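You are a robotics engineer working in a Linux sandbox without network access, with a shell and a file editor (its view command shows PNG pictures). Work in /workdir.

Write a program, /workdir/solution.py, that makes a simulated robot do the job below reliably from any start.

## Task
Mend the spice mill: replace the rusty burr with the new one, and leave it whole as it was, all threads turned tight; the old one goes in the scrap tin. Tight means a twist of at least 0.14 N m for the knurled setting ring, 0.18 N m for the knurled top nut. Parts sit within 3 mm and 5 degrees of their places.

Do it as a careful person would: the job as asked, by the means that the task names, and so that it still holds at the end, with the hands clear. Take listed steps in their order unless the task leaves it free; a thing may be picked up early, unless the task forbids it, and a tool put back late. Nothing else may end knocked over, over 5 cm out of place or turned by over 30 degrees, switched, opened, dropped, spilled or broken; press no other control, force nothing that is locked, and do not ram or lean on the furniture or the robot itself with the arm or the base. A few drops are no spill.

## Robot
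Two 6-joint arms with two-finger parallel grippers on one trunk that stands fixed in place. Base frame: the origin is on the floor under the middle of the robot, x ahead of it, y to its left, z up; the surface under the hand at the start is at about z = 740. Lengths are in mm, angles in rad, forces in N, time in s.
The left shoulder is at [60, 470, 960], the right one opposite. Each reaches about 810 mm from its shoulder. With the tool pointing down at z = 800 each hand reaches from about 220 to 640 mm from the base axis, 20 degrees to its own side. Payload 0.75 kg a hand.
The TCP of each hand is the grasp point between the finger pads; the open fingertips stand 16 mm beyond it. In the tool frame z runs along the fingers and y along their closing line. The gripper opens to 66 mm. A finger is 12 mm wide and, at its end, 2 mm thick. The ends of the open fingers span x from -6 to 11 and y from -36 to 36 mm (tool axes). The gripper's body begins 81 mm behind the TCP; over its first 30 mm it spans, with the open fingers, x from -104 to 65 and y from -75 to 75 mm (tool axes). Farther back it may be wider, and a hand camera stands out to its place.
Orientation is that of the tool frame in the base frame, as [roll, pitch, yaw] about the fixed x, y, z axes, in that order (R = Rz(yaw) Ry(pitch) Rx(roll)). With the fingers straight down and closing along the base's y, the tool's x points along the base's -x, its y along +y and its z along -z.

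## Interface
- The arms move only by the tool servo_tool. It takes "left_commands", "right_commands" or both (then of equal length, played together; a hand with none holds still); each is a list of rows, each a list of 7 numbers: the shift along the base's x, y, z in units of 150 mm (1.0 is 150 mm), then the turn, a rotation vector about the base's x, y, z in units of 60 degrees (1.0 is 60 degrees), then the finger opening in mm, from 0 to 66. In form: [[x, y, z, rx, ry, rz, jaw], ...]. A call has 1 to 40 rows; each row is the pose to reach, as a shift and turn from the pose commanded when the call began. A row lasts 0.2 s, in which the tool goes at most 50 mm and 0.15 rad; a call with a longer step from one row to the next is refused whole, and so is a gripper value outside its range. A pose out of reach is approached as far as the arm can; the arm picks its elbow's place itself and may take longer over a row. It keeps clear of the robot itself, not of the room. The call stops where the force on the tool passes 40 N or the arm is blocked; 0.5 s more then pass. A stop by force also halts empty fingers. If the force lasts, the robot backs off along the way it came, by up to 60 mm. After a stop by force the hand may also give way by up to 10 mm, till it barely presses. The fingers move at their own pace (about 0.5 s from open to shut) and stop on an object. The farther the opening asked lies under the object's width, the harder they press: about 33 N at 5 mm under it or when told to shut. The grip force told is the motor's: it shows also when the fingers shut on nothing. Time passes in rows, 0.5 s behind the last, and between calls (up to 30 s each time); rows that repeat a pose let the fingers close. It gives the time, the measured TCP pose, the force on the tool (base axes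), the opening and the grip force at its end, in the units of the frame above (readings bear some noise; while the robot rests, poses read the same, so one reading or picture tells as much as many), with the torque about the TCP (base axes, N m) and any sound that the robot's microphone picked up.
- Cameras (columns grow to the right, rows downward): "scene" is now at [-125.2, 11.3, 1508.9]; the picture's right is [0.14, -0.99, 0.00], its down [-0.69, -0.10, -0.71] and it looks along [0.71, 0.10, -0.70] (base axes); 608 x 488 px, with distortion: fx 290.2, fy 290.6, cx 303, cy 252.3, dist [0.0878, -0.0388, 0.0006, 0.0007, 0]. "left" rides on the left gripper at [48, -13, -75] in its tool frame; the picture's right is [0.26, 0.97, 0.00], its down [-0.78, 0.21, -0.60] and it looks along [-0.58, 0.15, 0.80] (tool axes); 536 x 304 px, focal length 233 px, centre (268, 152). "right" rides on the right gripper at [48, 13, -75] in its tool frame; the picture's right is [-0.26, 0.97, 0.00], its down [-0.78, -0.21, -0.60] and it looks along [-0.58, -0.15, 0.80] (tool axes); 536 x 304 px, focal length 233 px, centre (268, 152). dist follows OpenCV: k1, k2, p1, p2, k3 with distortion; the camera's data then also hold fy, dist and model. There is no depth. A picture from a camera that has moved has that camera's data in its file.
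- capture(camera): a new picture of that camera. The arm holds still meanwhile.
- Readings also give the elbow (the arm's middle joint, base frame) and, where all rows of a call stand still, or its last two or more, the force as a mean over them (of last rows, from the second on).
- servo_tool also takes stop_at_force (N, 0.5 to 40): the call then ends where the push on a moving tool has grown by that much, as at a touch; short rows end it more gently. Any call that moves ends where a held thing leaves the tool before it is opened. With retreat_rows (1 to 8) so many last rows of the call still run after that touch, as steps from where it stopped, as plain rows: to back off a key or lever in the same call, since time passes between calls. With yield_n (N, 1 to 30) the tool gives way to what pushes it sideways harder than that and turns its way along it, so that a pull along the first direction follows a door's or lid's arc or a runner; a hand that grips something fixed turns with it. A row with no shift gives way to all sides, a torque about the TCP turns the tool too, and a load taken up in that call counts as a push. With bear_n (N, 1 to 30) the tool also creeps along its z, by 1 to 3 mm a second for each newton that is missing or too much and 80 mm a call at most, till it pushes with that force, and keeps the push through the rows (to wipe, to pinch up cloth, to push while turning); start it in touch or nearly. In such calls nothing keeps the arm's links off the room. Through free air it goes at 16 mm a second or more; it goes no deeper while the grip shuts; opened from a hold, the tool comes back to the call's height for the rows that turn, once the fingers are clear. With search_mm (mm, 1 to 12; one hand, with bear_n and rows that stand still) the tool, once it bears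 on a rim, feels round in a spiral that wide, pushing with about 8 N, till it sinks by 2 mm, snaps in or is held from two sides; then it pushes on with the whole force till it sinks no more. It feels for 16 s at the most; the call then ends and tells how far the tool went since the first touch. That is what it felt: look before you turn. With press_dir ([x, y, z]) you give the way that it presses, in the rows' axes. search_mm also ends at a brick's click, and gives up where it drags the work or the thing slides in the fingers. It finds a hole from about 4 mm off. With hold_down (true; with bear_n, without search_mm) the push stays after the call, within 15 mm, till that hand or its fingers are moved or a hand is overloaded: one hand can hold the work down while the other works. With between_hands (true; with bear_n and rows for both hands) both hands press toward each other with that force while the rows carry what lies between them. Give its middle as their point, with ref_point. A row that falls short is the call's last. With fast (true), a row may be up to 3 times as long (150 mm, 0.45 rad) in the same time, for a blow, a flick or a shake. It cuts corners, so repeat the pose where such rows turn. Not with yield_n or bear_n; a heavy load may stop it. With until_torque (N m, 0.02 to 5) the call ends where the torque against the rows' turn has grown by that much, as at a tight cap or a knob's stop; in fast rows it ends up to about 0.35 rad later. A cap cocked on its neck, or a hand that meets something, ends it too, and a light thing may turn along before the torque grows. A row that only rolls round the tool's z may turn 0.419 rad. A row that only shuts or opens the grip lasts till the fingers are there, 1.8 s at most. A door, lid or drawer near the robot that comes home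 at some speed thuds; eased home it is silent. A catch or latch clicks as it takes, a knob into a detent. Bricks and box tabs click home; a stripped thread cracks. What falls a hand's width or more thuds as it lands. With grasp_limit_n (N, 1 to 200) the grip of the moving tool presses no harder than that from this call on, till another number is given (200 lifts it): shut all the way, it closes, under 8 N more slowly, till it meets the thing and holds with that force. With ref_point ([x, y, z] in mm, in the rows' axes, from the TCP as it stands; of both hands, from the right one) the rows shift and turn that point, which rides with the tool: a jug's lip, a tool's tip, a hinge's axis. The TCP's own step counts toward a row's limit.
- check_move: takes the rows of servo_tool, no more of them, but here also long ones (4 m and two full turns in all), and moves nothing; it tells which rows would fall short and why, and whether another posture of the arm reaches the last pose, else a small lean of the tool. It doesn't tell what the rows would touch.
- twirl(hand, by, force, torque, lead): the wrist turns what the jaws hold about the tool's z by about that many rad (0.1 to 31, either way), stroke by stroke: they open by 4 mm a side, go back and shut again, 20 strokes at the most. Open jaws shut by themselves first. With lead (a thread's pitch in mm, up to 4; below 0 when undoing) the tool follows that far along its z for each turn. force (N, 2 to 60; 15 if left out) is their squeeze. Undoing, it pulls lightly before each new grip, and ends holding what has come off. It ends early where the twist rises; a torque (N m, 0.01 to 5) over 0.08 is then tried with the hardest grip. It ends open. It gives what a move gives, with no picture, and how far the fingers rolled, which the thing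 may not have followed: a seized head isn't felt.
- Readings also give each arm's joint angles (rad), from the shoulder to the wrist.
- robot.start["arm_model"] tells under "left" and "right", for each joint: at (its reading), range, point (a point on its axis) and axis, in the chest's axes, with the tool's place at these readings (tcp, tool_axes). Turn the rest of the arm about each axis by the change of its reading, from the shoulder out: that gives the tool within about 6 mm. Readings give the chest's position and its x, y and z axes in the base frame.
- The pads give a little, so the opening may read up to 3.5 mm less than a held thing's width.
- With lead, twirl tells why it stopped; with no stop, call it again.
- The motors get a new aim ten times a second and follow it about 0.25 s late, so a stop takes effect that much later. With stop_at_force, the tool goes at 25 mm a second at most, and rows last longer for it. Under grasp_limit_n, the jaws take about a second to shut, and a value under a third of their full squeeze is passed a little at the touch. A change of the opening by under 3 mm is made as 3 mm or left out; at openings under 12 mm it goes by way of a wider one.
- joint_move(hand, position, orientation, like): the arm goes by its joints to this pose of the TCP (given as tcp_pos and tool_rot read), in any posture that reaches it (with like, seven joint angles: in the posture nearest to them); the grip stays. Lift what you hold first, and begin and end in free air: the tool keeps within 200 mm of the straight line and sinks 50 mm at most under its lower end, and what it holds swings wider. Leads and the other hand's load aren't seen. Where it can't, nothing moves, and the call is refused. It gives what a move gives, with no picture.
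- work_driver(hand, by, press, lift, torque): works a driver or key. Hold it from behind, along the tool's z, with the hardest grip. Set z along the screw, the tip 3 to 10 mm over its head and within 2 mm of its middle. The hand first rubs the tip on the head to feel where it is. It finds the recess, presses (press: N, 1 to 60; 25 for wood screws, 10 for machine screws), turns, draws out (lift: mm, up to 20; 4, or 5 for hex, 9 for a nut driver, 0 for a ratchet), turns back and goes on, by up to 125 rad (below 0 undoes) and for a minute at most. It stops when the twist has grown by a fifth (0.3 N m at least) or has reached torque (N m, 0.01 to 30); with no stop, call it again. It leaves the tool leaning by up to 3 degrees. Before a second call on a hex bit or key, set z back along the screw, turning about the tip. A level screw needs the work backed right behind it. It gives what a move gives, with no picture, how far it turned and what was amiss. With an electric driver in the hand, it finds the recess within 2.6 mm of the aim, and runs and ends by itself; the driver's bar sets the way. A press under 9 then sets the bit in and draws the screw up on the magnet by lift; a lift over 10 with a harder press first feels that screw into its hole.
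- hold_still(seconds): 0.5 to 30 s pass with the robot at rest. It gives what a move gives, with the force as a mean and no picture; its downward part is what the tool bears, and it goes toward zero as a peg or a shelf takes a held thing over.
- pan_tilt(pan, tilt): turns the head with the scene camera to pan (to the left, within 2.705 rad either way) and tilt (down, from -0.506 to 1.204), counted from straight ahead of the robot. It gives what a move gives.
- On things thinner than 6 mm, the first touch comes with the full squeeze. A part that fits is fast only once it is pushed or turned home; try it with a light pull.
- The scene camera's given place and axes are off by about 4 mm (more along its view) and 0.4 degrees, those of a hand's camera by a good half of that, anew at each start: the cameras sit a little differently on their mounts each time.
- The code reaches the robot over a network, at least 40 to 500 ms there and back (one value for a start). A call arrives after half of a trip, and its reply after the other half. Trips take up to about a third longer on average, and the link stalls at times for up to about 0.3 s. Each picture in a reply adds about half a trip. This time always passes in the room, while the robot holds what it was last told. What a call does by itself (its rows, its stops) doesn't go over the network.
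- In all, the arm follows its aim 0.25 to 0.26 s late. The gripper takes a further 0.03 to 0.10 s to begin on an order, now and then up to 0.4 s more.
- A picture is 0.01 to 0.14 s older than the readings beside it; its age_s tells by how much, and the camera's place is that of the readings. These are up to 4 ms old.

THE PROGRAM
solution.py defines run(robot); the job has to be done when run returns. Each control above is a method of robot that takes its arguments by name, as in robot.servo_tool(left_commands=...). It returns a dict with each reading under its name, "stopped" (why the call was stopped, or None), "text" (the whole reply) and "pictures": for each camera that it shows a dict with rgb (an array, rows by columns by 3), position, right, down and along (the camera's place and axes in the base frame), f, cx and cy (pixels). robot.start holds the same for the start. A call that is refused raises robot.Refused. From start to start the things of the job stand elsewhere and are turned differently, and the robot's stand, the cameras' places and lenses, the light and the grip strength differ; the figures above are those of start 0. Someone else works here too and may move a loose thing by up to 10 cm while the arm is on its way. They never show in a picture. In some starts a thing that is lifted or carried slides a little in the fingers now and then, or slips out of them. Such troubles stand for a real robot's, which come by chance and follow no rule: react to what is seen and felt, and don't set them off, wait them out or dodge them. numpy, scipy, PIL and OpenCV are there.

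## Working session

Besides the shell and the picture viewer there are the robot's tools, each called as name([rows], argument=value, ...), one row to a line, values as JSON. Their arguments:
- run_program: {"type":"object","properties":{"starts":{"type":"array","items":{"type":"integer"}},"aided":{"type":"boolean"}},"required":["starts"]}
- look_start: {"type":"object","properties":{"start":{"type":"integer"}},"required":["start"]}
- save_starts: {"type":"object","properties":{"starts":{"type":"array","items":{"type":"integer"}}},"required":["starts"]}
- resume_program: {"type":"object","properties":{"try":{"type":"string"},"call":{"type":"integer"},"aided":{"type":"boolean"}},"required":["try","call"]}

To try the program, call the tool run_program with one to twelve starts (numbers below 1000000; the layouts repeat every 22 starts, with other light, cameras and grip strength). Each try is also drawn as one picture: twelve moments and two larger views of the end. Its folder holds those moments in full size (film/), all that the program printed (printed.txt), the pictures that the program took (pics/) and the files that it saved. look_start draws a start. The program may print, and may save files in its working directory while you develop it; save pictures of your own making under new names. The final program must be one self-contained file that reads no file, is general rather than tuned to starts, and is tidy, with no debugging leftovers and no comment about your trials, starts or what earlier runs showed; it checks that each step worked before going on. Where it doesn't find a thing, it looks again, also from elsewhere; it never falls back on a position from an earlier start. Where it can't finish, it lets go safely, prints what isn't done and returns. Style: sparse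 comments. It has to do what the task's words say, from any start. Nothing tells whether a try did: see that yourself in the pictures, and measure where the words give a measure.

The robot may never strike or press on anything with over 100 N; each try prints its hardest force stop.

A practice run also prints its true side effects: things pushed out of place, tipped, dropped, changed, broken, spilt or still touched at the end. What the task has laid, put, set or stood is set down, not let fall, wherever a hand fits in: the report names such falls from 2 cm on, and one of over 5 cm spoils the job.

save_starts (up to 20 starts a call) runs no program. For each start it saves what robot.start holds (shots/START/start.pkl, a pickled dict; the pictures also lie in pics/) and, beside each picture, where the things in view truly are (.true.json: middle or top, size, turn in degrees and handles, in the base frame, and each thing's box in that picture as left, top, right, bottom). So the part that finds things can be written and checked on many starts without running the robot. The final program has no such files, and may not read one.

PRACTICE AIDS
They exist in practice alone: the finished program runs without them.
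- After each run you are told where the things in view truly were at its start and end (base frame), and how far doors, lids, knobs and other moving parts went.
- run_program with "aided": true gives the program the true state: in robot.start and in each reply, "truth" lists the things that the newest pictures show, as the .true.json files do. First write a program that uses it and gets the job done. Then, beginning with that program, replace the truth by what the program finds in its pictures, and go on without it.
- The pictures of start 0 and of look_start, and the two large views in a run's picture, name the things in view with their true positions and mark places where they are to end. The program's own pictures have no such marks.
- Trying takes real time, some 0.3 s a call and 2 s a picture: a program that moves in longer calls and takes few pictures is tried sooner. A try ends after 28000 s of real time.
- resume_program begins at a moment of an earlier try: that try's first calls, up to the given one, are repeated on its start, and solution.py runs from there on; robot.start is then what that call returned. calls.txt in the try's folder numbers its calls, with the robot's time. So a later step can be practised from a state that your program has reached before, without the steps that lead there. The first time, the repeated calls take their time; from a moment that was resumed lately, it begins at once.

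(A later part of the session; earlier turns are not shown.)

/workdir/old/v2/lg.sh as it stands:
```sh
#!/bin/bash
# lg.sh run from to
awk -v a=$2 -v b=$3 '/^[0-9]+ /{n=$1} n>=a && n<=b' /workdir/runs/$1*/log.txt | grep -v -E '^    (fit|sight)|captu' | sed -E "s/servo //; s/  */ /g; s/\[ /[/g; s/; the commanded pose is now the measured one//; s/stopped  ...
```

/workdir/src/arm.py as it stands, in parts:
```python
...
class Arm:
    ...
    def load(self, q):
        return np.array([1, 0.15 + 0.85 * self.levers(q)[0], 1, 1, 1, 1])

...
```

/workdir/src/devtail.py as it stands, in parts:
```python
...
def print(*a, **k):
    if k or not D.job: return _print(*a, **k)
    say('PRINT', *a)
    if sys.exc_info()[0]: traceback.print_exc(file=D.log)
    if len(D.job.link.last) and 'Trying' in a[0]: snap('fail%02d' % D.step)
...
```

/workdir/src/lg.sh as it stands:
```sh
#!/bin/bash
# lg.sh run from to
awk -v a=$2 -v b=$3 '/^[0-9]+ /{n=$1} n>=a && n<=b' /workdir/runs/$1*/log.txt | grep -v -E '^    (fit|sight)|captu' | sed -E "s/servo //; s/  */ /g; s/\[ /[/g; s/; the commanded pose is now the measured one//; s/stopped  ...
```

```bash
cd /workdir/src; cat > _mv.py <<'EOF'
import pickle,sys,glob,numpy as np
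np.set_printoptions(precision=1,suppress=True,linewidth=200,sign='+')
run=glob.glob('/workdir/runs/%s*'%sys.argv[1])[0]; lo,hi=map(int,sys.argv[2:4])
for m in pickle.load(open(run+'/moves.pkl','rb')):
    if lo<=m['n']<=hi:
        print(m['n'],'%-8s'%m['by'][:8],'dq',(m['q']-m['q0'])[:5]*1e3,'aim-q',(m['aims'][-1]-m['q'])[:5]*1e3,'sag',(m['sag']*m['load'])[1:3]*1e3,'F',m['F'],'q',np.round(m['q'][1:3],2))
EOF
python _mv.py 038_start30 144 169; ./lg.sh 038_start36 172 219 150 | grep -v "j6 -2.6"
```

```text
144 relax    dq [-2.1 -1.5 +5.  -0.9 -5.3] aim-q [ +2.1 -23.1 -17.   +3.9  +9.8] sag [-24.5 -12. ] F [+0.5 -0.9 +1.9] q [+0.8 +0.8]
145 roll     dq [ -4.5  -7.5 +12.5  +4.1 -11.8] aim-q [ +6.6 -15.6 -29.5  -0.3 +21.6] sag [-24.5 -12. ] F [+4.3 -1.6 +3.5] q [+0.8 +0.8]
146 relax    dq [ -0.2  -2.6 +12.   +4.  -11.1] aim-q [ +0.2 -21.9 -24.   -1.  +15.6] sag [-24.5 -12. ] F [+2.1 -2.  +0.7] q [+0.8 +0.8]
147 go       dq [ -0.9 -12.7  -2.9  +3.5 +11.2] aim-q [ +0.8 -23.1 -54.6  -0.5 +33.6] sag [-24.4 -12. ] F [+0.6 -0.8 -0.8] q [+0.8 +0.8]
148 roll     dq [ +0.7  -0.7 -21.4  -6.2 +10.6] aim-q [ +0.1 -22.4 -33.2  +5.7 +23.1] sag [-24.4 -12. ] F [+4.6 -2.2 +1.1] q [+0.8 +0.8]
150 go       dq [ +1.9 +36.4 -27.   -1.5 +20. ] aim-q [ +6.3  -6.9 -35.2  +4.5 +21.3] sag [-24.6 -12. ] F [-4.4 +2.6 +0.1] q [+0.8 +0.8]
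151 settle   dq [+0.2 -9.1 +5.6 +7.1 -2.4] aim-q [ -0.2 -35.3 -17.6  +5.2 +10.7] sag [-24.6 -12. ] F [+2.7 -2.5 -0.5] q [+0.8 +0.8]
152 relax    dq [-1.7 -0.2 +7.1 -3.2 -9.2] aim-q [ +1.7 -24.4 -19.1  +6.2 +13.7] sag [-24.6 -12. ] F [-0.4 +0.  +0.2] q [+0.8 +0.8]
153 roll     dq [ -2.5  -7.8 +12.1  +6.1 -11.9] aim-q [ +4.2 -16.6 -31.2  +0.  +25.6] sag [-24.5 -12. ] F [+4.8 -2.6 +4.2] q [+0.8 +0.8]
154 relax    dq [ -0.4  -3.4 +31.8  +0.9 -30.1] aim-q [ +0.4 -21.1 -43.8  +2.1 +34.6] sag [-24.5 -12. ] F [+4.1 -2.5 +0.7] q [+0.8 +0.8]
155 go       dq [ +0.2 -10.2 -13.6  +1.3 +21.3] aim-q [ -0.4 -29.3 -43.1  +1.7 +23.2] sag [-24.4 -12. ] F [+0.2 +0.3 -1.4] q [+0.8 +0.8]
156 roll     dq [ -1.6  -5.7 -21.4  -5.   +8.9] aim-q [ +1.3 -23.6 -21.7  +6.6 +14.3] sag [-24.4 -12. ] F [+2.5 -1.7 -0.1] q [+0.8 +0.8]
158 go       dq [ +5.3 +28.1 -11.2  -5.6 +20.4] aim-q [ +4.4  -0.5 -45.1  +4.5 +25.3] sag [-24.6 -12. ] F [-3.3 +3.4 -0.7] q [+0.8 +0.8]
159 settle   dq [ +0.6 -15.9 +21.   +1.8 -24.4] aim-q [ -0.6 -27.3 -33.   +6.8 +25.1] sag [-24.5 -12. ] F [+4.8 -3.1 +0.8] q [+0.8 +0.8]
160 settle   dq [ +1.8 +21.4 -29.6  +1.9 +35. ] aim-q [ +2.   -3.2 -36.5  +3.7 +17.5] sag [-24.6 -12. ] F [-4.3 +3.  -1.1] q [+0.8 +0.8]
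161 settle   dq [ -0.2 -19.8 +23.9  -7.6 -21.9] aim-q [ -0.3 -20.3 -38.7  +5.1 +25. ] sag [-24.5 -12. ] F [+3.8 -2.4 -0.2] q [+0.8 +0.8]
162 relax    dq [ +0.4  -8.1 +22.3  +0.4 -22.4] aim-q [ -0.4 -16.3 -34.3  +2.6 +26.9] sag [-24.4 -12. ] F [+4.2 -2.8 +3.1] q [+0.8 +0.8]
163 roll     dq [-1.1 -6.3 -3.8 +6.1 +1.1] aim-q [ +0.7 -10.  -30.5  -3.4 +25.8] sag [-24.4 -12. ] F [+0.3 +0.  +0.5] q [+0.8 +0.8]
164 go       dq [-3.9 +0.5 -4.3 +4.7 +7.4] aim-q [ +3.8 -25.3 -38.5  -1.7 +21.7] sag [-24.4 -12. ] F [-2.1 +2.4 -0.4] q [+0.8 +0.8]
165 go       dq [+0.5 -0.9 -1.4 -0.7 +8.6] aim-q [ -0.6 -21.5 -52.2  +3.7 +30.8] sag [-24.4 -12. ] F [+0.5 +0.6 -2.4] q [+0.8 +0.8]
166 relax    dq [ +0.5 -12.3 +28.9  +0.4 -28.7] aim-q [ -0.5 -12.  -40.9  +2.6 +33.2] sag [-24.3 -12. ] F [+3.9 -3.3 +1.2] q [+0.7 +0.9]
167 relax    dq [ -0.4  -2.1 +26.8  +4.6 -22.5] aim-q [ +0.4 -22.2 -38.8  -1.6 +27. ] sag [-24.2 -12. ] F [+4.1 -2.5 +0.2] q [+0.7 +0.9]
168 go       dq [ +0.3 -10.7  -7.6  +2.2 +17.7] aim-q [ -0.5 -21.4 -48.5  +0.7 +26.6] sag [-24.2 -12. ] F [+0.1 +0.7 -0.6] q [+0.7 +0.9]
169 roll     dq [ -1.1  -1.1 -20.5  -5.7  +7.8] aim-q [ +0.6 -20.3 -28.   +6.5 +18.8] sag [-24.2 -12. ] F [+4.1 -2.3 +0.3] q [+0.7 +0.9]
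172 312.9 l 3 p [463.6 69.4 928.7] j6 2.69 F [1.3 -0.1 -1.1] Tz 0.03 o 25.0
173 314.4 l 4 p [462. 70. 932.3] j6 2.69 F [0.4 1.2 -1. ] Tz 0.03 o 25.0
174 315.2 l 1 p [462.3 69.8 928.5] j6 2.69 F [3.4 -4.7 2.8] Tz 0.0 o 25.0
 * #174 315s loose False
175 316.5 l 2 p [461.8 70.1 922.9] j6 2.69 F [4.2 -4.1 1.2] Tz -0.01 o 44.0
176 317.7 l 2 p [460.3 70.6 924.7] j6 2.69 F [1.2 -0.8 0.4] Tz 0.06 o 44.0
179 324.0 l 3 p [463.7 70.2 922.5] j6 -2.76 F [-3.9 3.3 -0.2] Tz -0.03 o 44.0
180 325.3 l 3 p [465.7 69. 926. ] j6 -2.76 F [4.2 -3. 1.6] Tz 0.0 o 44.0
181 326.5 l 3 p [464.8 71.3 918. ] j6 -2.76 F [1.1 -2.9 1. ] Tz 0.03 o 44.0
182 327.8 l 3 p [464.2 71.3 918.2] j6 -2.76 F [2.4 -1.7 0.5] Tz -0.01 o 44.0
183 329.0 l 3 p [464.2 73.1 918.9] j6 -2.76 F [-0.5 0.8 -1.7] Tz 0.01 o 44.0
184 330.3 l 3 p [463.5 71.7 919.1] j6 -2.76 F [1.5 -2. 0.1] Tz -0.01 o 44.0
185 331.5 l 3 p [463.6 71.9 919.5] j6 -2.76 F [1. 0.5 -0.8] Tz 0.03 o 44.0
186 333.3 l 2 p [463.3 71.2 917.8] j6 -2.76 F [3.9 -2.9 2.4] Tz 0.07 o 21.5
187 334.6 l 2 p [463.4 71.3 915.2] j6 -2.76 F [2.7 -3.3 0. ] Tz 0.05 o 43.5
188 335.8 l 3 p [464.2 71.5 919.7] j6 -2.76 F [-3.5 3.4 -1.6] Tz -0.03 o 43.5
189 337.1 l 3 p [464.9 70. 919.8] j6 -2.76 F [0.4 0.1 0. ] Tz -0.01 o 43.5
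190 338.3 l 3 p [466.3 70.9 918.5] j6 -2.76 F [4.4 -3.7 0.5] Tz 0.01 o 43.5
191 339.6 l 3 p [465.8 70.7 918. ] j6 -2.76 F [4.2 -3.8 1.5] Tz -0.01 o 43.5
192 340.8 l 3 p [464.6 69.9 918. ] j6 -2.76 F [3.3 -3.8 0.7] Tz -0.02 o 43.5
193 342.1 l 3 p [464.9 71.6 918.4] j6 -2.75 F [1.8 -2.4 0.3] Tz 0.01 o 43.5
194 343.3 l 2 p [464.6 70.7 913.8] j6 -2.75 F [3.7 -4.7 0.8] Tz 0.04 o 22.2
 shut miss [1.07 -0.77 12.02]
195 347.0 l 15 p [467.4 71.9 915.1] j6 2.68 F [6.3 -5.7 -0.2] Tz -0.24 o 21.5
196 348.3 l 3 p [467.5 71.8 915.1] j6 2.68 F [0.5 -1.3 -2.6] Tz -0.07 o 21.5
197 349.7 l 4 p [467.4 71.8 915.2] j6 2.68 F [0.9 -0.5 -6.2] Tz -0.07 o 21.5
198 350.6 l 1 p [467.5 71.9 915.2] j6 2.68 F [3.4 -2.8 3.5] Tz -0.05 o 21.5
 * #198 351s loose False
199 351.8 l 2 p [467.4 72.2 910.7] j6 2.68 F [4. -3.3 1. ] Tz 0.01 o 40.5
200 352.9 l 2 p [465.9 73.1 918.5] j6 2.68 F [0.1 0.6 -0.1] Tz 0.02 o 40.5
203 358.8 l 2 p [465.1 73.9 922.4] j6 -2.76 F [-4. 3.8 -1.2] Tz 0.05 o 40.5
204 360.0 l 3 p [466.7 72.7 921. ] j6 -2.76 F [3.3 -3.9 1. ] Tz 0.0 o 40.5
205 361.3 l 3 p [466.6 72.8 921.1] j6 -2.76 F [2.6 -2.8 -0.4] Tz 0.04 o 40.5
206 362.6 l 3 p [465.9 73.6 921.4] j6 -2.76 F [0.4 -0.5 -1. ] Tz 0.0 o 40.5
207 363.9 l 3 p [466.4 75.1 922. ] j6 -2.76 F [0.1 -0.6 -1.1] Tz 0.01 o 40.5
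208 365.2 l 3 p [466.3 72.9 922.9] j6 -2.76 F [3.5 -3.8 0.3] Tz -0.01 o 40.5
209 366.4 l 2 p [465.4 72.1 918. ] j6 -2.76 F [3.2 -4. 1.4] Tz -0.02 o 21.5
210 367.8 l 2 p [465.2 72.1 914.3] j6 -2.76 F [2.8 -3. 0.5] Tz 0.01 o 43.5
211 369.1 l 3 p [465.9 74.2 919.8] j6 -2.76 F [-1.8 2.4 -0.9] Tz -0.03 o 43.5
212 370.3 l 3 p [466.9 73.2 921.7] j6 -2.76 F [4.4 -4.3 1.2] Tz 0.0 o 43.5
213 372.0 l 2 p [466.2 71.9 916.4] j6 -2.76 F [4. -4.8 1.3] Tz -0.06 o 21.5
214 373.2 l 2 p [466.1 72. 913.3] j6 -2.76 F [2.8 -2.5 2.8] Tz -0.03 o 43.5
215 374.5 l 3 p [465.5 74.8 916.7] j6 -2.75 F [-4.6 3.3 -0.8] Tz 0.01 o 43.5
216 375.8 l 3 p [466.2 73.1 919.4] j6 -2.76 F [4.2 -4.1 1.1] Tz 0.02 o 43.5
217 377.5 l 2 p [465.1 72.2 914. ] j6 -2.75 F [4.1 -3.9 0.4] Tz 0.0 o 21.5
218 378.9 l 2 p [466.9 73.9 912.8] j6 -2.76 F [3.6 -1.9 2.2] Tz -0.01 o 43.5
 * #218 379s PRINT Trying to take off the top nut: the fingers missed the top nut.
 * #218 379s == step 3 take off the top nut wall 611
219 380.4 l 2 p [468.1 75.1 912.2] j6 -2.76 F [3.2 -1.9 4.2] Tz -0.05 o 62.2
```

```bash
cd /workdir; grep -n "anchor" old/v2/*.py | grep -v devtail; cd src; cat > _sag.py <<'EOF'
import pickle,sys,glob,numpy as np
np.set_printoptions(precision=0,suppress=True,linewidth=200,sign='+')
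for run in sorted(glob.glob('/workdir/runs/%s*'%sys.argv[1])):
    M=pickle.load(open(run+'/moves.pkl','rb'))
    an={s:[int(l.split()[0]) for l in open(run+'/calls.txt') if 'joint_move' in l and s in l] for s in ('left','right')}
    out=[]
    for side in 'left','right':
        first=an[side][0] if an[side] else 1e9
        for sel in (lambda n:n<first),(lambda n:n>first):
            d=[m['aims'][-1]-m['q']-m['sag']*m['load'] for m in M if m['side']==side and sel(m['n']) and m['by'] in('relax','roll') ]
            out.append(str(np.median(d,0)[:5]*1e3) if d else '-')
    print(run[-7:],*out)
EOF
python _sag.py 038
```

```text
old/v2/arm.py:170:    def anchor(self):
old/v2/arm.py:194:                self.anchor()
start30 [+1. +1. -5. -2. +0.] - [+0. -0. -0. -0. -0.] -
start31 [+0. -1. +1. -3. -2.] - [-0. -0. +0. +1. -0.] -
start32 [+1. -0. +0. -4. -2.] - [+0. -0. -0. -0. +4.] -
start33 [+0. -1. +1. -2. -3.] - [+0. -1. +2. +1. -1.] -
start34 [-0. -0. +1. -2. -2.] - [-1. +0. +0. +2. +2.] -
start35 [+0. +0. -0. -1. -0.] - [-0. +0. +1. +0. -0.] -
start36 [ -0.  +4. -20.  +0. +20.] - [+0. -0. -0. +0. -0.] -
start37 [+0. -0. +1. -2. -0.] - [-1. -0. +1. -0. -4.] -
start39 [+0. -0. +1. -2. -3.] - [+0. -0. +1. +0. +1.] -
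start40 [+0. -0. +1. -2. -1.] - [-0. -4. +3. +0. -3.] -
start41 [+0. -0. +1. -1. -1.] - [-0. -0. +3. +3. -1.] -
start43 [+0. -0. +1. -2. -2.] - [-1. -1. +2. +3. +5.] -
```

```bash
cd /workdir/src; grep joint_move ../runs/038_start30/calls.txt | head -3; for s in 30 36; do python - $s <<'EOF'
import pickle,sys,glob,numpy as np
np.set_printoptions(precision=0,suppress=True,linewidth=200,sign='+')
M=pickle.load(open('/workdir/runs/038_start%s/moves.pkl'%sys.argv[1],'rb'))
M=[m for m in M if m['side']=='left']
for i in range(0,min(len(M),200),12):
    d=[m['aims'][-1]-m['q']-m['sag']*m['load'] for m in M[i:i+12]]
    print(M[i]['n'],np.median(d,0)*1e3, np.round(M[i]['q'][:5],2))
EOF
done; grep -E "^[0-9]+ .* l " ../runs/038_start36/log.txt | grep -v -E "o [0-9.]+$" | cut -c1-250 | head
```

```text
219 381.1 s joint_move
1 [ +3.  +7. -11.  -5.  +2.  +6.] [-0. -0. +2. +0. +2.]
62 [ +2. -13.  +6.  -6.  -4.  +5.] [+1. +1. +0. +0. +2.]
77 [ +0.  +6. -13.  +1. +10.  +2.] [+1. +1. +1. +0. +1.]
92 [ +0.  +1. -16.  +1. +14.  +0.] [+1. +1. +1. +0. +2.]
105 [ +1.  +2. -12.  +1. +12.  +0.] [+1. +1. +1. +0. +2.]
118 [ +1.  +2. -17.  +2. +16.  +0.] [+1. +1. +1. +0. +2.]
132 [ +0.  +3. -18.  +2. +15.  -0.] [+1. +1. +1. +0. +2.]
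145 [ +1.  +2. -20.  +0. +18.  +1.] [+1. +1. +1. +0. +2.]
159 [ +0.  +4. -27.  +0. +21.  +1.] [+1. +1. +1. +0. +2.]
172 [ +0.  +3. -17.  +3. +13.  -0.] [+1. +1. +1. +0. +2.]
184 [+1. -3. -4. -2. +1. +4.] [+1. +1. +1. +0. +2.]
200 [ +0.  +2. -17.  +3. +12.  +1.] [+1. +1. +1. +0. +2.]
212 [-0. +1. -2. -2. +4. +1.] [+1. +1. +1. +0. +2.]
229 [+1. +9. -0. -3. -5. +0.] [+1. +0. +2. +0. +1.]
246 [ +1. +12.  -2.  -3.  -6.  +1.] [+0. +0. +2. +0. +1.]
265 [ +1. +11.  -1.  -3.  -5.  -0.] [+0. +1. +1. +0. +1.]
281 [+1. +8. +2. -3. -6. +1.] [+0. +0. +2. +0. +1.]
1 [ +3.  +9. -12.  -5.  +2.  +2.] [-0. -0. +2. +0. +2.]
61 [+1. +6. -7. -4. +2. +2.] [+1. +1. +0. +0. +2.]
76 [ +3.  -1. -15.  +1. +10.  +1.] [+1. +0. +2. +0. +1.]
91 [ +0.  +8. -24.  -0. +21.  +1.] [+1. +1. +1. +0. +2.]
104 [ +0.  +4. -22.  -0. +20.  +0.] [+1. +1. +1. +0. +2.]
118 [ -0.  +7. -26.  +2. +22.  -1.] [+1. +1. +1. +0. +2.]
131 [ +0.  +6. -29.  +0. +20.  -0.] [+1. +1. +1. +0. +2.]
144 [ +0.  +2. -26.  +0. +20.  +0.] [+1. +1. +1. +0. +2.]
157 [ +0.  +2. -28.  -1. +24.  -0.] [+1. +1. +1. +0. +2.]
170 [ -0. +10. -31.  -0. +24.  +0.] [+1. +1. +1. +0. +2.]
183 [ -0.  +4. -35.  +1. +23.  +0.] [+1. +1. +1. +0. +2.]
195 [ +0.  +1. -29.  -0. +24.  +0.] [+1. +1. +1. +0. +2.]
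208 [ -0.  +5. -22.  +0. +21.  +0.] [+1. +1. +1. +0. +2.]
220 [ -0.  +5. -20.  -0.  +8.  +4.] [+1. +1. +1. +0. +2.]
236 [ +0.  +1. -29.  +1. +21.  +0.] [+1. +1. +1. +0. +2.]
248 [ +0. +10. -25.  +0. +21.  -0.] [+1. +1. +1. +0. +2.]
261 [ +2.  +1. -12.  +0.  +8.  +6.] [+1. +1. +1. +0. +2.]
```

```bash
cd /workdir/src; python _mv.py 038_start36 55 80 | cut -c1-150; python - <<'EOF'
import pickle
M=pickle.load(open('/workdir/runs/038_start36/moves.pkl','rb'))
for m in M:
    if m['n'] in (61,62,63,64): print(m['n'],m['text'][:900].replace('\n',' | '))
EOF
```

```text
55 go       dq [  -34.   +648.  -1188.7   +42.8 +1076.1] aim-q [ -4.4  +9.1 -63.1  -0.7 +31.3] sag [-24.5 -12. ] F [-3.3 +3.5 -1. ] q [+0.8 +0.6]
57 go       dq [  -1.1 -111.3 +222.5   +7.9 -107.5] aim-q [ +2.9 -31.  -22.4  -8.9 +12.7] sag [-23.8 -12. ] F [+2.5 -2.4 -0.1] q [+0.7 +0.9]
60 go       dq [ +0.6  +0.3 -25.9  +8.4 +34.1] aim-q [ -1.   -5.1 -50.1  -5.4 +23.1] sag [-23.8 -12. ] F [-1.5 +3.8 -0.8] q [+0.7 +0.8]
61 go       dq [ -22.9 +243.  -457.3  -17.2 +270.4] aim-q [ -2.1 +12.4 -85.1  +0.6 +42.3] sag [-24.9 -12. ] F [-0.5 -0.3 +0.5] q [+0.9 +0.4]
62 go       dq [  -0.2   -0.1 +112.2   +1.4  -70.1] aim-q [ +3.7  -5.3 -23.4  -0.9  +9.3] sag [-25.2 -12. ] F [+0.8 -0.4 +0.5] q [+0.9 +0.5]
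63 settle   dq [ -0.1  -0.9 +10.   +2.3 -14.4] aim-q [ +0.1 -24.3 -22.   +0.7  +9.5] sag [-25.2 -12. ] F [+2.8 -3.  +1.3] q [+0.9 +0.5]
64 settle   dq [ -0.4 -11.2  +3.4  +2.2  +5. ] aim-q [ +0.4 -37.8 -15.4  -1.2  +4.5] sag [-25.1 -12. ] F [+4.9 -5.2 +1.3] q [+0.9 +0.5]
65 go       dq [ +1.4  -8.5 +51.1  -2.6 -38. ] aim-q [ +2.8 -19.1 -11.2  -3.4  -1.1] sag [-25.2 -12. ] F [+1.5 -2.2 +6.6] q [+0.9 +0.6]
66 go       dq [ +0.7  -5.9 +11.3  -1.7  -8.4] aim-q [+1.7 -4.5 -3.8 -1.7 -7.8] sag [-25.1 -12. ] F [-1.7 +2.2 +8.6] q [+0.9 +0.6]
67 go       dq [  -0.9  +25.  -184.    -0.4 +164.1] aim-q [ +1.1  +5.3 -59.6  -0.8 +20.8] sag [-24.9 -12. ] F [-3.6 +4.  -1. ] q [+0.9 +0.4]
68 go       dq [ -20.3 -231.9 +449.4   -4.  -318. ] aim-q [ -6.2 -40.6  -5.4  +6.   +0.3] sag [-23.8 -12. ] F [+4.4 -4.7 +0.8] q [+0.7 +0.8]
70 roll     dq [ -4.6 -10.5 +19.1 +12.3  -9.2] aim-q [ -1.6 -30.1 -24.5  -6.3  +9.5] sag [-23.8 -12. ] F [+2.  -2.3 +0.6] q [+0.7 +0.8]
71 go       dq [+47.2  -1.5  +2.6  -2.4 -10.3] aim-q [ +5.8 -14.2 -30.4  -8.3 +13.8] sag [-23.8 -12. ] F [-1.2 +1.5 -0.8] q [+0.7 +0.8]
73 go       dq [ -73.1 -367.7 +655.4   -7.6 -281.2] aim-q [ -2.  -35.   -2.8  +1.7  +0.1] sag [-20.1 -12. ] F [+1.9 -2.1 -0.1] q [+0.3 +1.5]
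74 go       dq [  +0.5  +92.5 +134.7   +3.  -223.1] aim-q [ +3.  -14.4  +0.6  -0.4  -3.8] sag [-20.2 -12. ] F [+0.6 -0.7 +0.8] q [+0.4 +1.6]
76 go       dq [  -0.2  -87.3 -141.1   -2.5 +237. ] aim-q [ -1.2 -35.8 -19.6  +4.5  +0.6] sag [-20.2 -12. ] F [-0.1 +0.5 -1.2] q [+0.3 +1.5]
77 go       dq [ +25.9 +355.2 -631.8   -1.2 +265.3] aim-q [ +5.3  +0.1 -47.4  +4.1 +17.7] sag [-23.7 -12. ] F [-3.8 +4.  -1.3] q [+0.7 +0.9]
79 roll     dq [ +0.2 +11.7 -19.9  +9.2  +0.6] aim-q [ +5.1 -11.6 -27.6  -5.2 +17.1] sag [-23.8 -12. ] F [+1.7 -2.1 +1. ] q [+0.7 +0.8]
80 go       dq [+49.7 -10.1  +2.4  -3.5  +4.6] aim-q [ +3.5 -31.2 -28.   -6.5 +10.8] sag [-23.7 -12. ] F [+0.8 -2.3 -0.8] q [+0.7 +0.8]
61 time: 121.9 | left_tcp_pos: [459.8, 68.8, 977.5] | left_tool_rot: [-3.112, 0.019, 2.29] | left_ft_force: [-0.5, -0.3, 0.5] | left_mean force: [-1.58, 1.41, -0.74] | left_torque: [0.03, 0.0, 0.03] | left_opening: 0.0 | left_finger_force: 25.6 | left_joint angles: [0.775, 0.918, 0.0, 0.377, 0.033, 1.833, -0.068] | left_elbow: [256.0, 278.1, 1095.1] | right_tcp_pos: [329.3, -396.7, 1048.9] | right_tool_rot: [3.138, 0.026, -2.866] | right_ft_force: [0.3, -0.3, 0.3] | right_mean force: [0.56, 0.4, 0.06] | right_torque: [0.04, 0.02, -0.01] | right_opening: 66.0 | right_finger_force: 0.0 | right_joint angles: [0.264, -0.279, 0.0, 1.904, 0.003, 1.492, -0.012] | right_elbow: [34.9, -477.0, 1265.1] | left joints allow a turn about the tool's z of: [2.967, -3.142] | chest position: [-0.2, -0.1, 959.9] | chest axes: [[1.0, 0.0, 0.0], [0.0, 1.0, 0.0], [0.0, 0.0, 1.0]] | head pan, tilt: [0.051, 0.85]
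62 time: 123.2 | left_tcp_pos: [458.9, 69.3, 944.8] | left_tool_rot: [-3.107, -0.023, 2.295] | left_ft_force: [0.8, -0.4, 0.5] | left_torque: [0.0, 0.07, -0.07] | left_opening: 0.0 | left_finger_force: 25.5 | left_joint angles: [0.777, 0.918, 0.0, 0.489, 0.035, 1.761, -0.065] | left_elbow: [256.0, 278.1, 1095.1] | right_tcp_pos: [329.2, -396.7, 1049.0] | right_tool_rot: [3.138, 0.026, -2.866] | right_ft_force: [0.8, -1.7, -0.3] | right_torque: [0.0, 0.03, -0.01] | right_opening: 66.0 | right_finger_force: 0.0 | right_joint angles: [0.264, -0.281, 0.0, 1.904, 0.003, 1.492, -0.012] | right_elbow: [34.9, -477.0, 1265.1] | left joints allow a turn about the tool's z of: [2.967, -2.967] | chest position: [-0.2, -0.1, 959.9] | chest axes: [[1.0, 0.0, 0.0], [0.0, 1.0, 0.0], [0.0, 0.0, 1.0]] | head pan, tilt: [0.051, 0.85]
63 time: 124.5 | left_tcp_pos: [459.5, 68.1, 942.3] | left_tool_rot: [-3.105, -0.017, 2.295] | left_ft_force: [2.8, -3.0, 1.3] | left_mean force: [0.75, -0.78, 0.11] | left_torque: [-0.01, 0.04, 0.01] | left_opening: 0.0 | left_finger_force: 25.8 | left_joint angles: [0.777, 0.916, 0.0, 0.497, 0.037, 1.747, -0.065] | left_elbow: [256.0, 278.1, 1095.1] | right_tcp_pos: [329.2, -396.7, 1049.0] | right_tool_rot: [3.138, 0.026, -2.866] | right_ft_force: [0.2, 1.3, 0.2] | right_mean force: [0.49, 0.0, 0.0] | right_torque: [-0.01, 0.0, 0.01] | right_opening: 66.0 | right_finger_force: 0.1 | right_joint angles: [0.264, -0.281, 0.0, 1.904, 0.003, 1.492, -0.014] | right_elbow: [34.9, -477.0, 1265.1] | left joints allow a turn about the tool's z of: [2.967, -2.967] | chest position: [-0.2, -0.1, 959.9] | chest axes: [[1.0, 0.0, 0.0], [0.0, 1.0, 0.0], [0.0, 0.0, 1.0]] | head pan, tilt: [0.051, 0.85]
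64 time: 125.7 | left_tcp_pos: [458.4, 68.9, 947.7] | left_tool_rot: [-3.103, -0.014, 2.295] | left_ft_force: [4.9, -5.2, 1.3] | left_torque: [0.02, -0.02, 0.02] | left_opening: 0.0 | left_finger_force: 25.9 | left_joint angles: [0.775, 0.906, 0.0, 0.501, 0.037, 1.752, -0.065] | left_elbow: [255.1, 278.9, 1097.9] | right_tcp_pos: [329.2, -396.7, 1049.0] | right_tool_rot: [3.138, 0.026, -2.866] | right_ft_force: [0.8, 0.3, -0.5] | right_torque: [0.0, -0.03, -0.04] | right_opening: 66.0 | right_finger_force: 0.1 | right_joint angles: [0.264, -0.281, 0.0, 1.904, 0.003, 1.492, -0.014] | right_elbow: [34.9, -477.0, 1265.1] | left joints allow a turn about the tool's z of: [2.967, -2.967] | chest position: [-0.2, -0.1, 959.9] | chest axes: [[1.0, 0.0, 0.0], [0.0, 1.0, 0.0], [0.0, 0.0, 1.0]] | head pan, tilt: [0.051, 0.85]
```

```bash
cd /workdir/src; wc -l *.py; cat geometry.py arm.py
```

```text
    15 _a1.py
     5 _end.py
    19 _m1.py
     9 _m2.py
    10 _m3.py
    24 _m4.py
     6 _mv.py
    12 _r.py
    12 _sag.py
    19 _slips.py
     9 _smoke.py
     6 _t1.py
    24 _t10.py
    25 _t2.py
    10 _t3.py
    58 _t4.py
    14 _t5.py
    19 _t6.py
    22 _t7.py
    14 _t8.py
    20 _t9.py
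    11 _v.py
     8 _v2.py
    12 _y1.py
     8 _y2.py
    24 _y3.py
    25 _y4.py
     8 _y5.py
    19 _y6.py
    16 _y7.py
    19 _z1.py
   353 arm.py
   299 bench.py
    19 build.py
    28 devkit.py
   143 devtail.py
    35 exp1.py
    17 exp2.py
    94 geometry.py
   499 job.py
    14 replay.py
     5 sub.py
    12 test_scene.py
   118 things.py
    21 vf.py
   246 vision.py
     7 vp.py
  2412 total
"""Mends the spice mill: the left arm strips and rebuilds it, the right arm brings and removes the burrs."""
from collections import Counter
from contextlib import suppress
from dataclasses import dataclass, replace
from itertools import islice, product

import cv2
import numpy as np
from numpy.linalg import inv, norm
from scipy.linalg import block_diag

TABLE, HERE = 740, np.eye(4)


class Trouble(Exception):
    """A step did not work."""


def rot(v):
    return cv2.Rodrigues(np.asarray(v, float))[0]


def rotvec(R):
    s = np.array([R[2, 1] - R[1, 2], R[0, 2] - R[2, 0], R[1, 0] - R[0, 1]]) / 2
    angle = np.arctan2(norm(s), (np.trace(R) - 1) / 2)
    if angle > 3:
        return cv2.Rodrigues(R)[0].ravel()
    return s * (angle / norm(s) if angle > 1e-9 else 1)


def pose(p=(0, 0, 0), R=None):
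    T = np.eye(4)
    T[:3, 3] = p
    if R is not None:
        T[:3, :3] = R
    return T


def framed(position, axes):
    u, _, v = np.linalg.svd(np.transpose(axes))
    return pose(position, u @ v)


def upright(x, y, z, yaw=0.0):
    return pose((x, y, z), rot((0, 0, yaw)))


def moved(T, dx=0.0, dy=0.0, dz=0.0):
    return pose(T[:3, 3] + (dx, dy, dz), T[:3, :3])


def turned(T, v, about):
    return pose(about) @ pose(R=rot(v)) @ pose(-np.asarray(about)) @ T


def twist(v):
    return pose(v[:3], rot(v[3:]))


def untwist(T):
    return np.r_[T[:3, 3], rotvec(T[:3, :3])]


def gap(T, goal):
    return np.r_[goal[:3, 3] - T[:3, 3], rotvec(goal[:3, :3] @ T[:3, :3].T)]


def apart(A, B):
    return norm(A[:2, 3] - B[:2, 3])


def apply(T, X):
    return np.asarray(X) @ T[:3, :3].T + T[:3, 3]


def unit(v):
    return v / np.maximum(norm(v, axis=-1, keepdims=True), 1e-9)


def wrap(angle, period=2 * np.pi):
    return (angle + period / 2) % period - period / 2


def yaw_of(T):
    return np.arctan2(T[1, 0], T[0, 0])


def tilt_of(T):
    return np.arccos(np.clip(T[2, 2], -1, 1))


def jacobian(f, x, step=1e-4):
    base = f(x)
    return np.transpose([f(x + step * e) - base for e in np.eye(len(x))]) / step
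from things import *

DOWN = np.diag([-1.0, 1, -1])
OPEN, SLACK, FINGERTIP, TRANSIT = 66, 19, 16, TABLE + 202
ROW_UNITS = np.r_[[150] * 3, [np.pi / 3] * 3]
JOINTS = [0, 1, 3, 4, 5, 6]
FINGER = np.array([(10.5, 0, 15.5), (10.5, 2, 15.5), (-2, 0, 16), (25, 60, -42), (23, 18, -33), (-30, 1, -80),
                   (-30, 60, -80), (22, 1, -60)])

# Boxes round the fingers, their links and the hand's body, as lower and upper corners in the tool's frame.
HAND = np.array([[(-6, -30, -33), (14, 30, 16)], [(-30, -85, -81), (25, 85, -33)], [(-104, -75, -260), (65, 75, -81)]])

# How far each joint trails its aim: by weight, by sliding friction, and before it breaks loose.
SAG = np.array([0, -0.0225, -0.012, 0.003, 0.0045, 0])
DRAG = np.array([0.0035, 0.0135, 0.008, 0.001, 0.0015, 0.005])
STICK = np.array([0.009, 0.020, 0.014, 0.006, 0.007, 0.012])
TRIMS = [3], [4], [3, 4], [3, 4, 5], [0, 3, 4], [1, 3, 4], [2, 3, 4], [0, 1, 3, 4, 5], [0, 2, 3, 4, 5], list(range(6))

# Unknown errors of the readings: the arm's base, its joints' zeros, the camera's mount, the flex under load.
ERROR_SPREAD = np.r_[[4] * 3, [0.008] * 3, [0.04] * 6, [3] * 3, [0.005] * 3, [0.015] * 2]
ERROR_DRIFT = np.r_[[0.5] * 3, [0.001] * 3, [0.001] * 6, [0.03] * 3, [0.0001] * 3, [0.001] * 2]


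class Link:
    """Passes calls to the robot and keeps the arms' readings up to date."""

    def __init__(self, robot):
        self.robot, self.last, self.arms = robot, robot.start, []

    def call(self, name, **arguments):
        try:
            reply = getattr(self.robot, name)(**arguments)
        except self.robot.Refused as refusal:
            raise Trouble(f'the robot refused a call ({refusal})') from refusal
        if 'left_tcp_pos' in reply:
            self.last = reply
            for arm in self.arms:
                arm.update()
        return reply

    def capture(self, camera):
        return Picture(self.call('capture', camera=camera)['pictures'][camera])


class Arm:
    """One arm: its chain, the errors of its readings, and moves that allow for its soft joints."""

    def __init__(self, link, side):
        self.link, self.side = link, side
        model, chest = link.robot.start['arm_model'][side], np.array(link.last['chest position'])
        self.home, self.limits, self.axes = (np.array(model[key])[JOINTS] for key in ('at', 'range', 'axis'))
        self.points, self.end = np.array(model['point'])[JOINTS] + chest, framed(model['tcp'] + chest, model['tool_axes'])
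        self.signs = np.r_[[1] * 5, -np.sign(self.axes[5] @ self.end[:3, 2])]  # a positive roll undoes a thread
        self.home, self.axes = self.home * self.signs, unit(self.axes) * self.signs[:, None]
        self.jaw, self.held, self.grip, self.width, self.lean = OPEN, None, None, 0.0, 0.0
        self.forget()
        self.update()
        self.aim = self.aim_for(self.q)
        self.mount = inv(self.read) @ Picture(link.robot.start['pictures'][side]).camera
        link.arms.append(self)

    def forget(self):
        self.errors, self.doubt = 0 * ERROR_SPREAD, np.diag(ERROR_SPREAD ** 2)

    def reading(self, name):
        return np.array(self.link.last[f'{self.side}_{name}'])

    def update(self):
        roll, pitch, yaw = self.reading('tool_rot')
        self.read = pose(self.reading('tcp_pos'), rot((0, 0, yaw)) @ rot((0, pitch, 0)) @ rot((roll, 0, 0)))
        self.q = self.solve(self.read, self.reading('joint angles')[JOINTS] * self.signs, stay=3e3)

    def chain(self, q):
        """The nominal tool pose, and each joint's axis and a point on it."""
        T, axes, points = np.eye(4), [], []
        for axis, point, angle in zip(self.axes, self.points, q - self.home):
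            axes.append(T[:3, :3] @ axis)
            points.append(apply(T, point))
            R = rot(axis * angle)
            T = T @ pose(point - R @ point, R)
        return T @ self.end, np.array(axes), np.array(points)

    def nominal(self, q):
        return self.chain(q)[0]

    def solve(self, goal, q, stay=0.01):
        scale, start = np.array([1, 1, 1, 200, 200, 200]), q
        for _ in range(30):
            T, axes, points = self.chain(q)
            J = np.c_[np.cross(axes, T[:3, 3] - points), axes] * scale
            step = np.linalg.solve(J @ J.T + (stay + 30) * np.eye(6), J @ (gap(T, goal) * scale) + stay * (start - q))
            q = q + step * 0.3 / max(abs(step).max(), 0.3)
            q[2] = max(q[2], 0.06)
            if abs(step).max() < 1e-5:
                break
        return q

    def levers(self, q):
        """Level distances of the wrist from the shoulder and the elbow, in half metres."""
        T, _, points = self.chain(q)
        return norm((apply(T, (0, 0, -200)) - points[1:3])[:, :2], axis=1) / 500

    def offsets(self, q, errors):
        return errors[6:12] + np.r_[0, errors[18:] * (self.levers(q) - (1, 0.5)), 0, 0, 0]

    def forward(self, q, errors=None):
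        errors = self.errors if errors is None else errors
        return twist(errors[:6]) @ self.nominal(q + self.offsets(q, errors))

    def inverse(self, goal, q):
        for _ in range(2):
            offsets = self.offsets(q, self.errors)
            q = self.solve(inv(twist(self.errors[:6])) @ goal, q + offsets) - offsets
        return q

    @property
    def tool(self):
        return self.forward(self.q)

    @property
    def lens(self):
        return self.mount @ twist(self.errors[12:18])

    def camera(self, q, errors):
        return self.forward(q, errors) @ self.mount @ twist(errors[12:18])

    def learn_height(self, tip, z):
        """Takes in that the tool's point tip is now at this height."""
        J = jacobian(lambda errors: apply(self.forward(self.q, errors), tip), self.errors)[2]
        gain = self.doubt @ J / (J @ self.doubt @ J + 0.3 ** 2)
        self.errors = self.errors + gain * (z - apply(self.tool, tip)[2])
        self.doubt = self.doubt - np.outer(gain, J @ self.doubt)

    def bearing(self, point):
        return np.arctan2(point[1] - self.points[0, 1], point[0] - self.points[0, 0])

    def distance(self, points):
        return norm((points - self.points[0])[..., :2], axis=-1)

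    def roll_of(self, T):
        return wrap(yaw_of(T @ pose(R=DOWN)) - self.bearing(T[:3, 3]))

    def reach(self, goal):
        """Joint angles for the tool's pose, or None. A nearly straight wrist would make its other two joints swing."""
        q = self.inverse(goal, np.array([self.bearing(goal[:3, 3]) * self.axes[0, 2], 0.4, 1.3, 0, 1.4, self.roll_of(goal)]))
        spare = np.minimum(q - self.limits[:, 0], self.limits[:, 1] - q).min()
        if norm(gap(self.forward(q), goal)[:3]) < 0.5 and spare > 0.04 and q[2] > 0.25 and q[4] > 0.35:
            return q

    def stance(self, point, lean=0.0, roll=0.0, tip=(0, 0, 0)):
        """Joint angles that put the tool's point tip there, leaning outward as nearly as asked as the arm allows."""
        for change in sorted(np.arange(20, -12, -1) * 0.05, key=abs):
            R = rot((0, 0, self.bearing(point))) @ rot((0, -lean - change, 0)) @ rot((0, 0, np.clip(roll, -2.9, 2.9))) @ DOWN
            q = self.reach(pose(point - R @ tip, R))
            if q is not None:
                return q
        raise Trouble(f'the {self.side} arm does not reach {np.round(point)}')

    def lean_of(self, q):
        return np.arccos(np.clip(-self.forward(q)[2, 2], -1, 1))

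    def raised(self, q, dz):
        return self.inverse(moved(self.forward(q), dz=dz), q)

    def look(self):
        pic = self.link.capture(self.side)
        pic.q = self.solve(pic.camera @ inv(self.mount), self.q, stay=3e3)
        pic.camera = self.camera(pic.q, self.errors)
        finger = FINGER + (0, self.reading('opening') / 2 + 0.8 * bool(self.held), 0)
        for side in (1, -1):
            pic.hide(apply(inv(self.lens), finger * (1, side, 1)))
        return pic

    def load(self, q):
        return np.array([1, 0.15 + 0.85 * self.levers(q)[0], 1, 1, 1, 1])

    def aim_for(self, q, way=0):
        return q + (SAG + way * DRAG) * self.load(q)

    def anchor(self):
        """A joint move on the spot, after which the commanded pose is known exactly."""
        aim = self.aim_for(self.q)
        T = self.nominal(aim)
        angles = np.array([np.arctan2(T[2, 1], T[2, 2]), -np.arcsin(T[2, 0]), yaw_of(T)])
        self.link.call('joint_move', hand=self.side, position=T[:3, 3].tolist(), orientation=angles.tolist(),
                       like=self.reading('joint angles').tolist())
        self.aim = aim

    def send(self, aims, jaw=None, **options):
        """Sends joint aims as rows and then sets the fingers; tells whether none of the options' stops came."""
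        steps = []
        for last, aim in zip([self.aim] + aims, aims):
            way = gap(self.nominal(last), self.nominal(aim))
            bend = abs(aim - last)[:5].max()
            parts = int(max(norm(way[:3]) / 44, norm(way[3:]) / (0.14 if bend else 0.39), bend / 0.2)) + 1
            steps += [(step, self.jaw) for step in np.linspace(last, aim, parts + 1)[1:]]
        if jaw not in (None, self.jaw):
            steps.append((aims[-1], jaw))
        while steps:
            now, steps, origin = steps[:40], steps[40:], self.nominal(self.aim)
            rows = [(gap(origin, self.nominal(aim)) / ROW_UNITS).tolist() + [float(width)] for aim, width in now]
            self.reply = reply = self.link.call('servo_tool', **{f'{self.side}_commands': rows}, **options)
            (self.aim, self.jaw), stop = now[-1], reply['stopped']
            if stop or 'bear_n' in options or 'out of reach' in reply['text']:
                self.anchor()
            if self.has_dropped():
                raise Trouble(f'the {self.held.name} left the fingers')
            if stop and not options:
                raise Trouble(f'the {self.side} arm was stopped ({stop})')
            if stop:
                return False
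        return True

    def has_dropped(self):
        return self.held and self.reading('opening') < self.width - 7

    def relax(self, jaw=None):
        """Takes the strain off the joints, then sets the fingers."""
        self.send([self.aim_for(self.q)], jaw)

    def hold(self, thing, place, lean):
        self.held, self.grip, self.width, self.lean = thing, inv(self.tool) @ place, self.reading('opening'), lean
        self.grip[1, 3] = 0

    def let_go(self):
        self.held = None
        self.relax(min(OPEN, self.reading('opening') + SLACK))

    def roll(self, angle, step=0.38, **options):
        angles = np.linspace(self.aim[5], angle, int(abs(angle - self.aim[5]) / step) + 2)[1:]
        return self.send([np.r_[self.aim[:5], angle] for angle in angles], **options)

    def go(self, goal, speed=160, jaw=None):
        """Moves in a straight line, each joint aimed beyond by its sag and its friction."""
        ends = np.array([self.q, goal])
        start, end = (self.forward(np.r_[q[:5], 0]) for q in ends)
        way, spin = gap(start, end), goal[5] - self.q[5]
        count = int(max(norm(way[:3]) / (speed * 0.2), (norm(way[3:]) + abs(spin)) / 0.13)) + 1
        path, aims, plain = [self.q], [], np.r_[self.q[:5], 0]
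        for share in np.linspace(0, 1, count + 1)[1:]:
            plain = self.inverse(pose(start[:3, 3] + way[:3] * share, rot(way[3:] * share) @ start[:3, :3]), plain)
            path.append(plain + np.r_[[0] * 5, ends[0, 5] + spin * share])
            aims.append(self.aim_for(path[-1], np.clip((path[-1] - path[-2]) / 0.002, -1, 1)))
        self.send(aims + aims[-1:], jaw)

    def meets(self, goal, speed=25):
        """Goes down to the goal; tells whether something holds the tool back."""
        self.go(goal, speed)
        lag = self.tool[2, 3] - self.forward(goal)[2, 3]
        return lag > 0.5 and lag + self.reading('ft_force')[2] > 9

    def lower(self, goal, depth):
        """Goes to the goal and on down in small steps, till something bears the tool."""
        return any(self.meets(self.raised(goal, -dz)) for dz in np.arange(0, depth, 3.5))

    def overhead(self, q, level):
        """The stance above q, as like it as can be, in which the fingers and their load stay above the level."""
        T = self.forward(q)
        rise = level + (self.held.grip if self.held else FINGERTIP) - T[2, 3]
        if rise < 4:
            return q
        T = moved(T, dz=rise)
        plain = self.stance(T[:3, 3], 0, self.roll_of(T))
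        turn = gap(T, self.forward(plain))[3:]
        stances = (self.reach(turned(T, share * turn, T[:3, 3])) for share in np.arange(0, 1, 0.1))
        return next((above for above in stances if above is not None), plain)

    def rise(self, level=TRANSIT):
        above = self.overhead(self.q, level)
        if above is not self.q:
            self.go(above)

    def travel(self, goal, level=TRANSIT, jaw=None):
        """Goes up to the level, across, and down to the goal."""
        self.rise(level)
        above = self.overhead(goal, level)
        if abs(above[5] - self.q[5]) > 1.5 and not self.held:
            self.roll(above[5])
        self.go(above, 200, jaw)
        if above is not goal:
            self.go(goal, 120)

    def settle(self, goal, tip=(0, 0, 0), across=1.0, along=1.5):
        """Brings the tool's point tip to its place, moving as few of the sticky big joints as will do."""
        target, scale = self.forward(goal) @ pose(tip), 1 / np.array([across, across, along, 0.015, 0.015, 0.025])

        def miss(q):
            return gap(self.forward(q) @ pose(tip), target) * scale

        extra = np.zeros(6)
        for patience in 1, 1, 1.2, 1.5, 2, 2.5:
            left = miss(self.q)
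            if abs(left).max() < patience:
                break
            J = -jacobian(miss, self.q)
            for joints in TRIMS:
                step = np.zeros(6)
                step[joints] = np.linalg.lstsq(J[:, joints], left, rcond=None)[0]
                if abs(left - J @ step).max() < 0.8:
                    break
            wanted, sense = goal if len(joints) == 6 else self.q + step, np.sign(step)
            aim = self.aim_for(wanted, sense) + extra
            kick = sense * np.maximum((STICK - DRAG) * self.load(self.q) - abs(step), 0)
            self.send([aim + kick, aim, aim])
            extra += abs(sense) * 0.35 * np.clip(wanted - self.q, -0.008, 0.008)


class Survey:
    """Sights of one thing at rest, from which its place and the errors of the arm's readings are fitted together."""

    def __init__(self, arm, place, drift, swing):
        self.arm, self.origin, self.sights, self.misfit = arm, place, [], 0
        self.x = self.prior = np.r_[arm.errors, np.zeros(6)]
        self.doubt = block_diag(arm.doubt + np.diag(ERROR_DRIFT ** 2), np.diag([drift, drift, 0.3, 0.001, 0.001, swing]) ** 2)
        self.root = np.linalg.cholesky(inv(self.doubt)).T

    @property
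    def place(self):
        return self.origin @ twist(self.x[-6:])

    def seen(self, q, x):
        return inv(self.arm.camera(q, x[:-6])) @ self.origin @ twist(x[-6:])

    def expect(self, q):
        """The thing's pose in the camera's frame, and the covariance of its twist."""
        T = self.seen(q, self.x)
        J = jacobian(lambda x: untwist(inv(T) @ self.seen(q, x)), self.x)
        return T, J @ self.doubt @ J.T + self.wobble(T)

    @staticmethod
    def wobble(T):
        shift = block_diag(T[:3, :3].T, T[:3, :3].T)
        shift[:3, 3:] = -T[:3, :3].T @ np.cross(np.eye(3), T[:3, 3])
        return shift @ np.diag(np.r_[[0.5] * 3, [0.0025] * 3] ** 2) @ shift.T + np.diag([0] * 5 + [0.02 ** 2])

    def add(self, q, fit):
        """Takes the sight in, unless it contradicts what is known."""
        weight = np.linalg.cholesky(inv(inv(fit.info + 1e-4 * np.eye(6)) + self.wobble(fit.pose))).T
        sights, x = self.sights + [(q, inv(fit.pose), weight)], self.x

        def misses(x):
            out = [weight @ untwist(back @ self.seen(q, x)) for q, back, weight in sights]
            return np.concatenate(out + [self.root @ (x - self.prior)])

        for _ in range(3):
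            J = jacobian(misses, x)
            x = x - np.linalg.solve(J.T @ J, J.T @ misses(x))
        misfit = np.sum(misses(x) ** 2)
        if misfit > self.misfit + 100:
            return False
        self.sights, self.x, self.doubt, self.misfit = sights, x, inv(J.T @ J), misfit
        self.arm.errors, self.arm.doubt = x[:-6], self.doubt[:-6, :-6]
        return True
```

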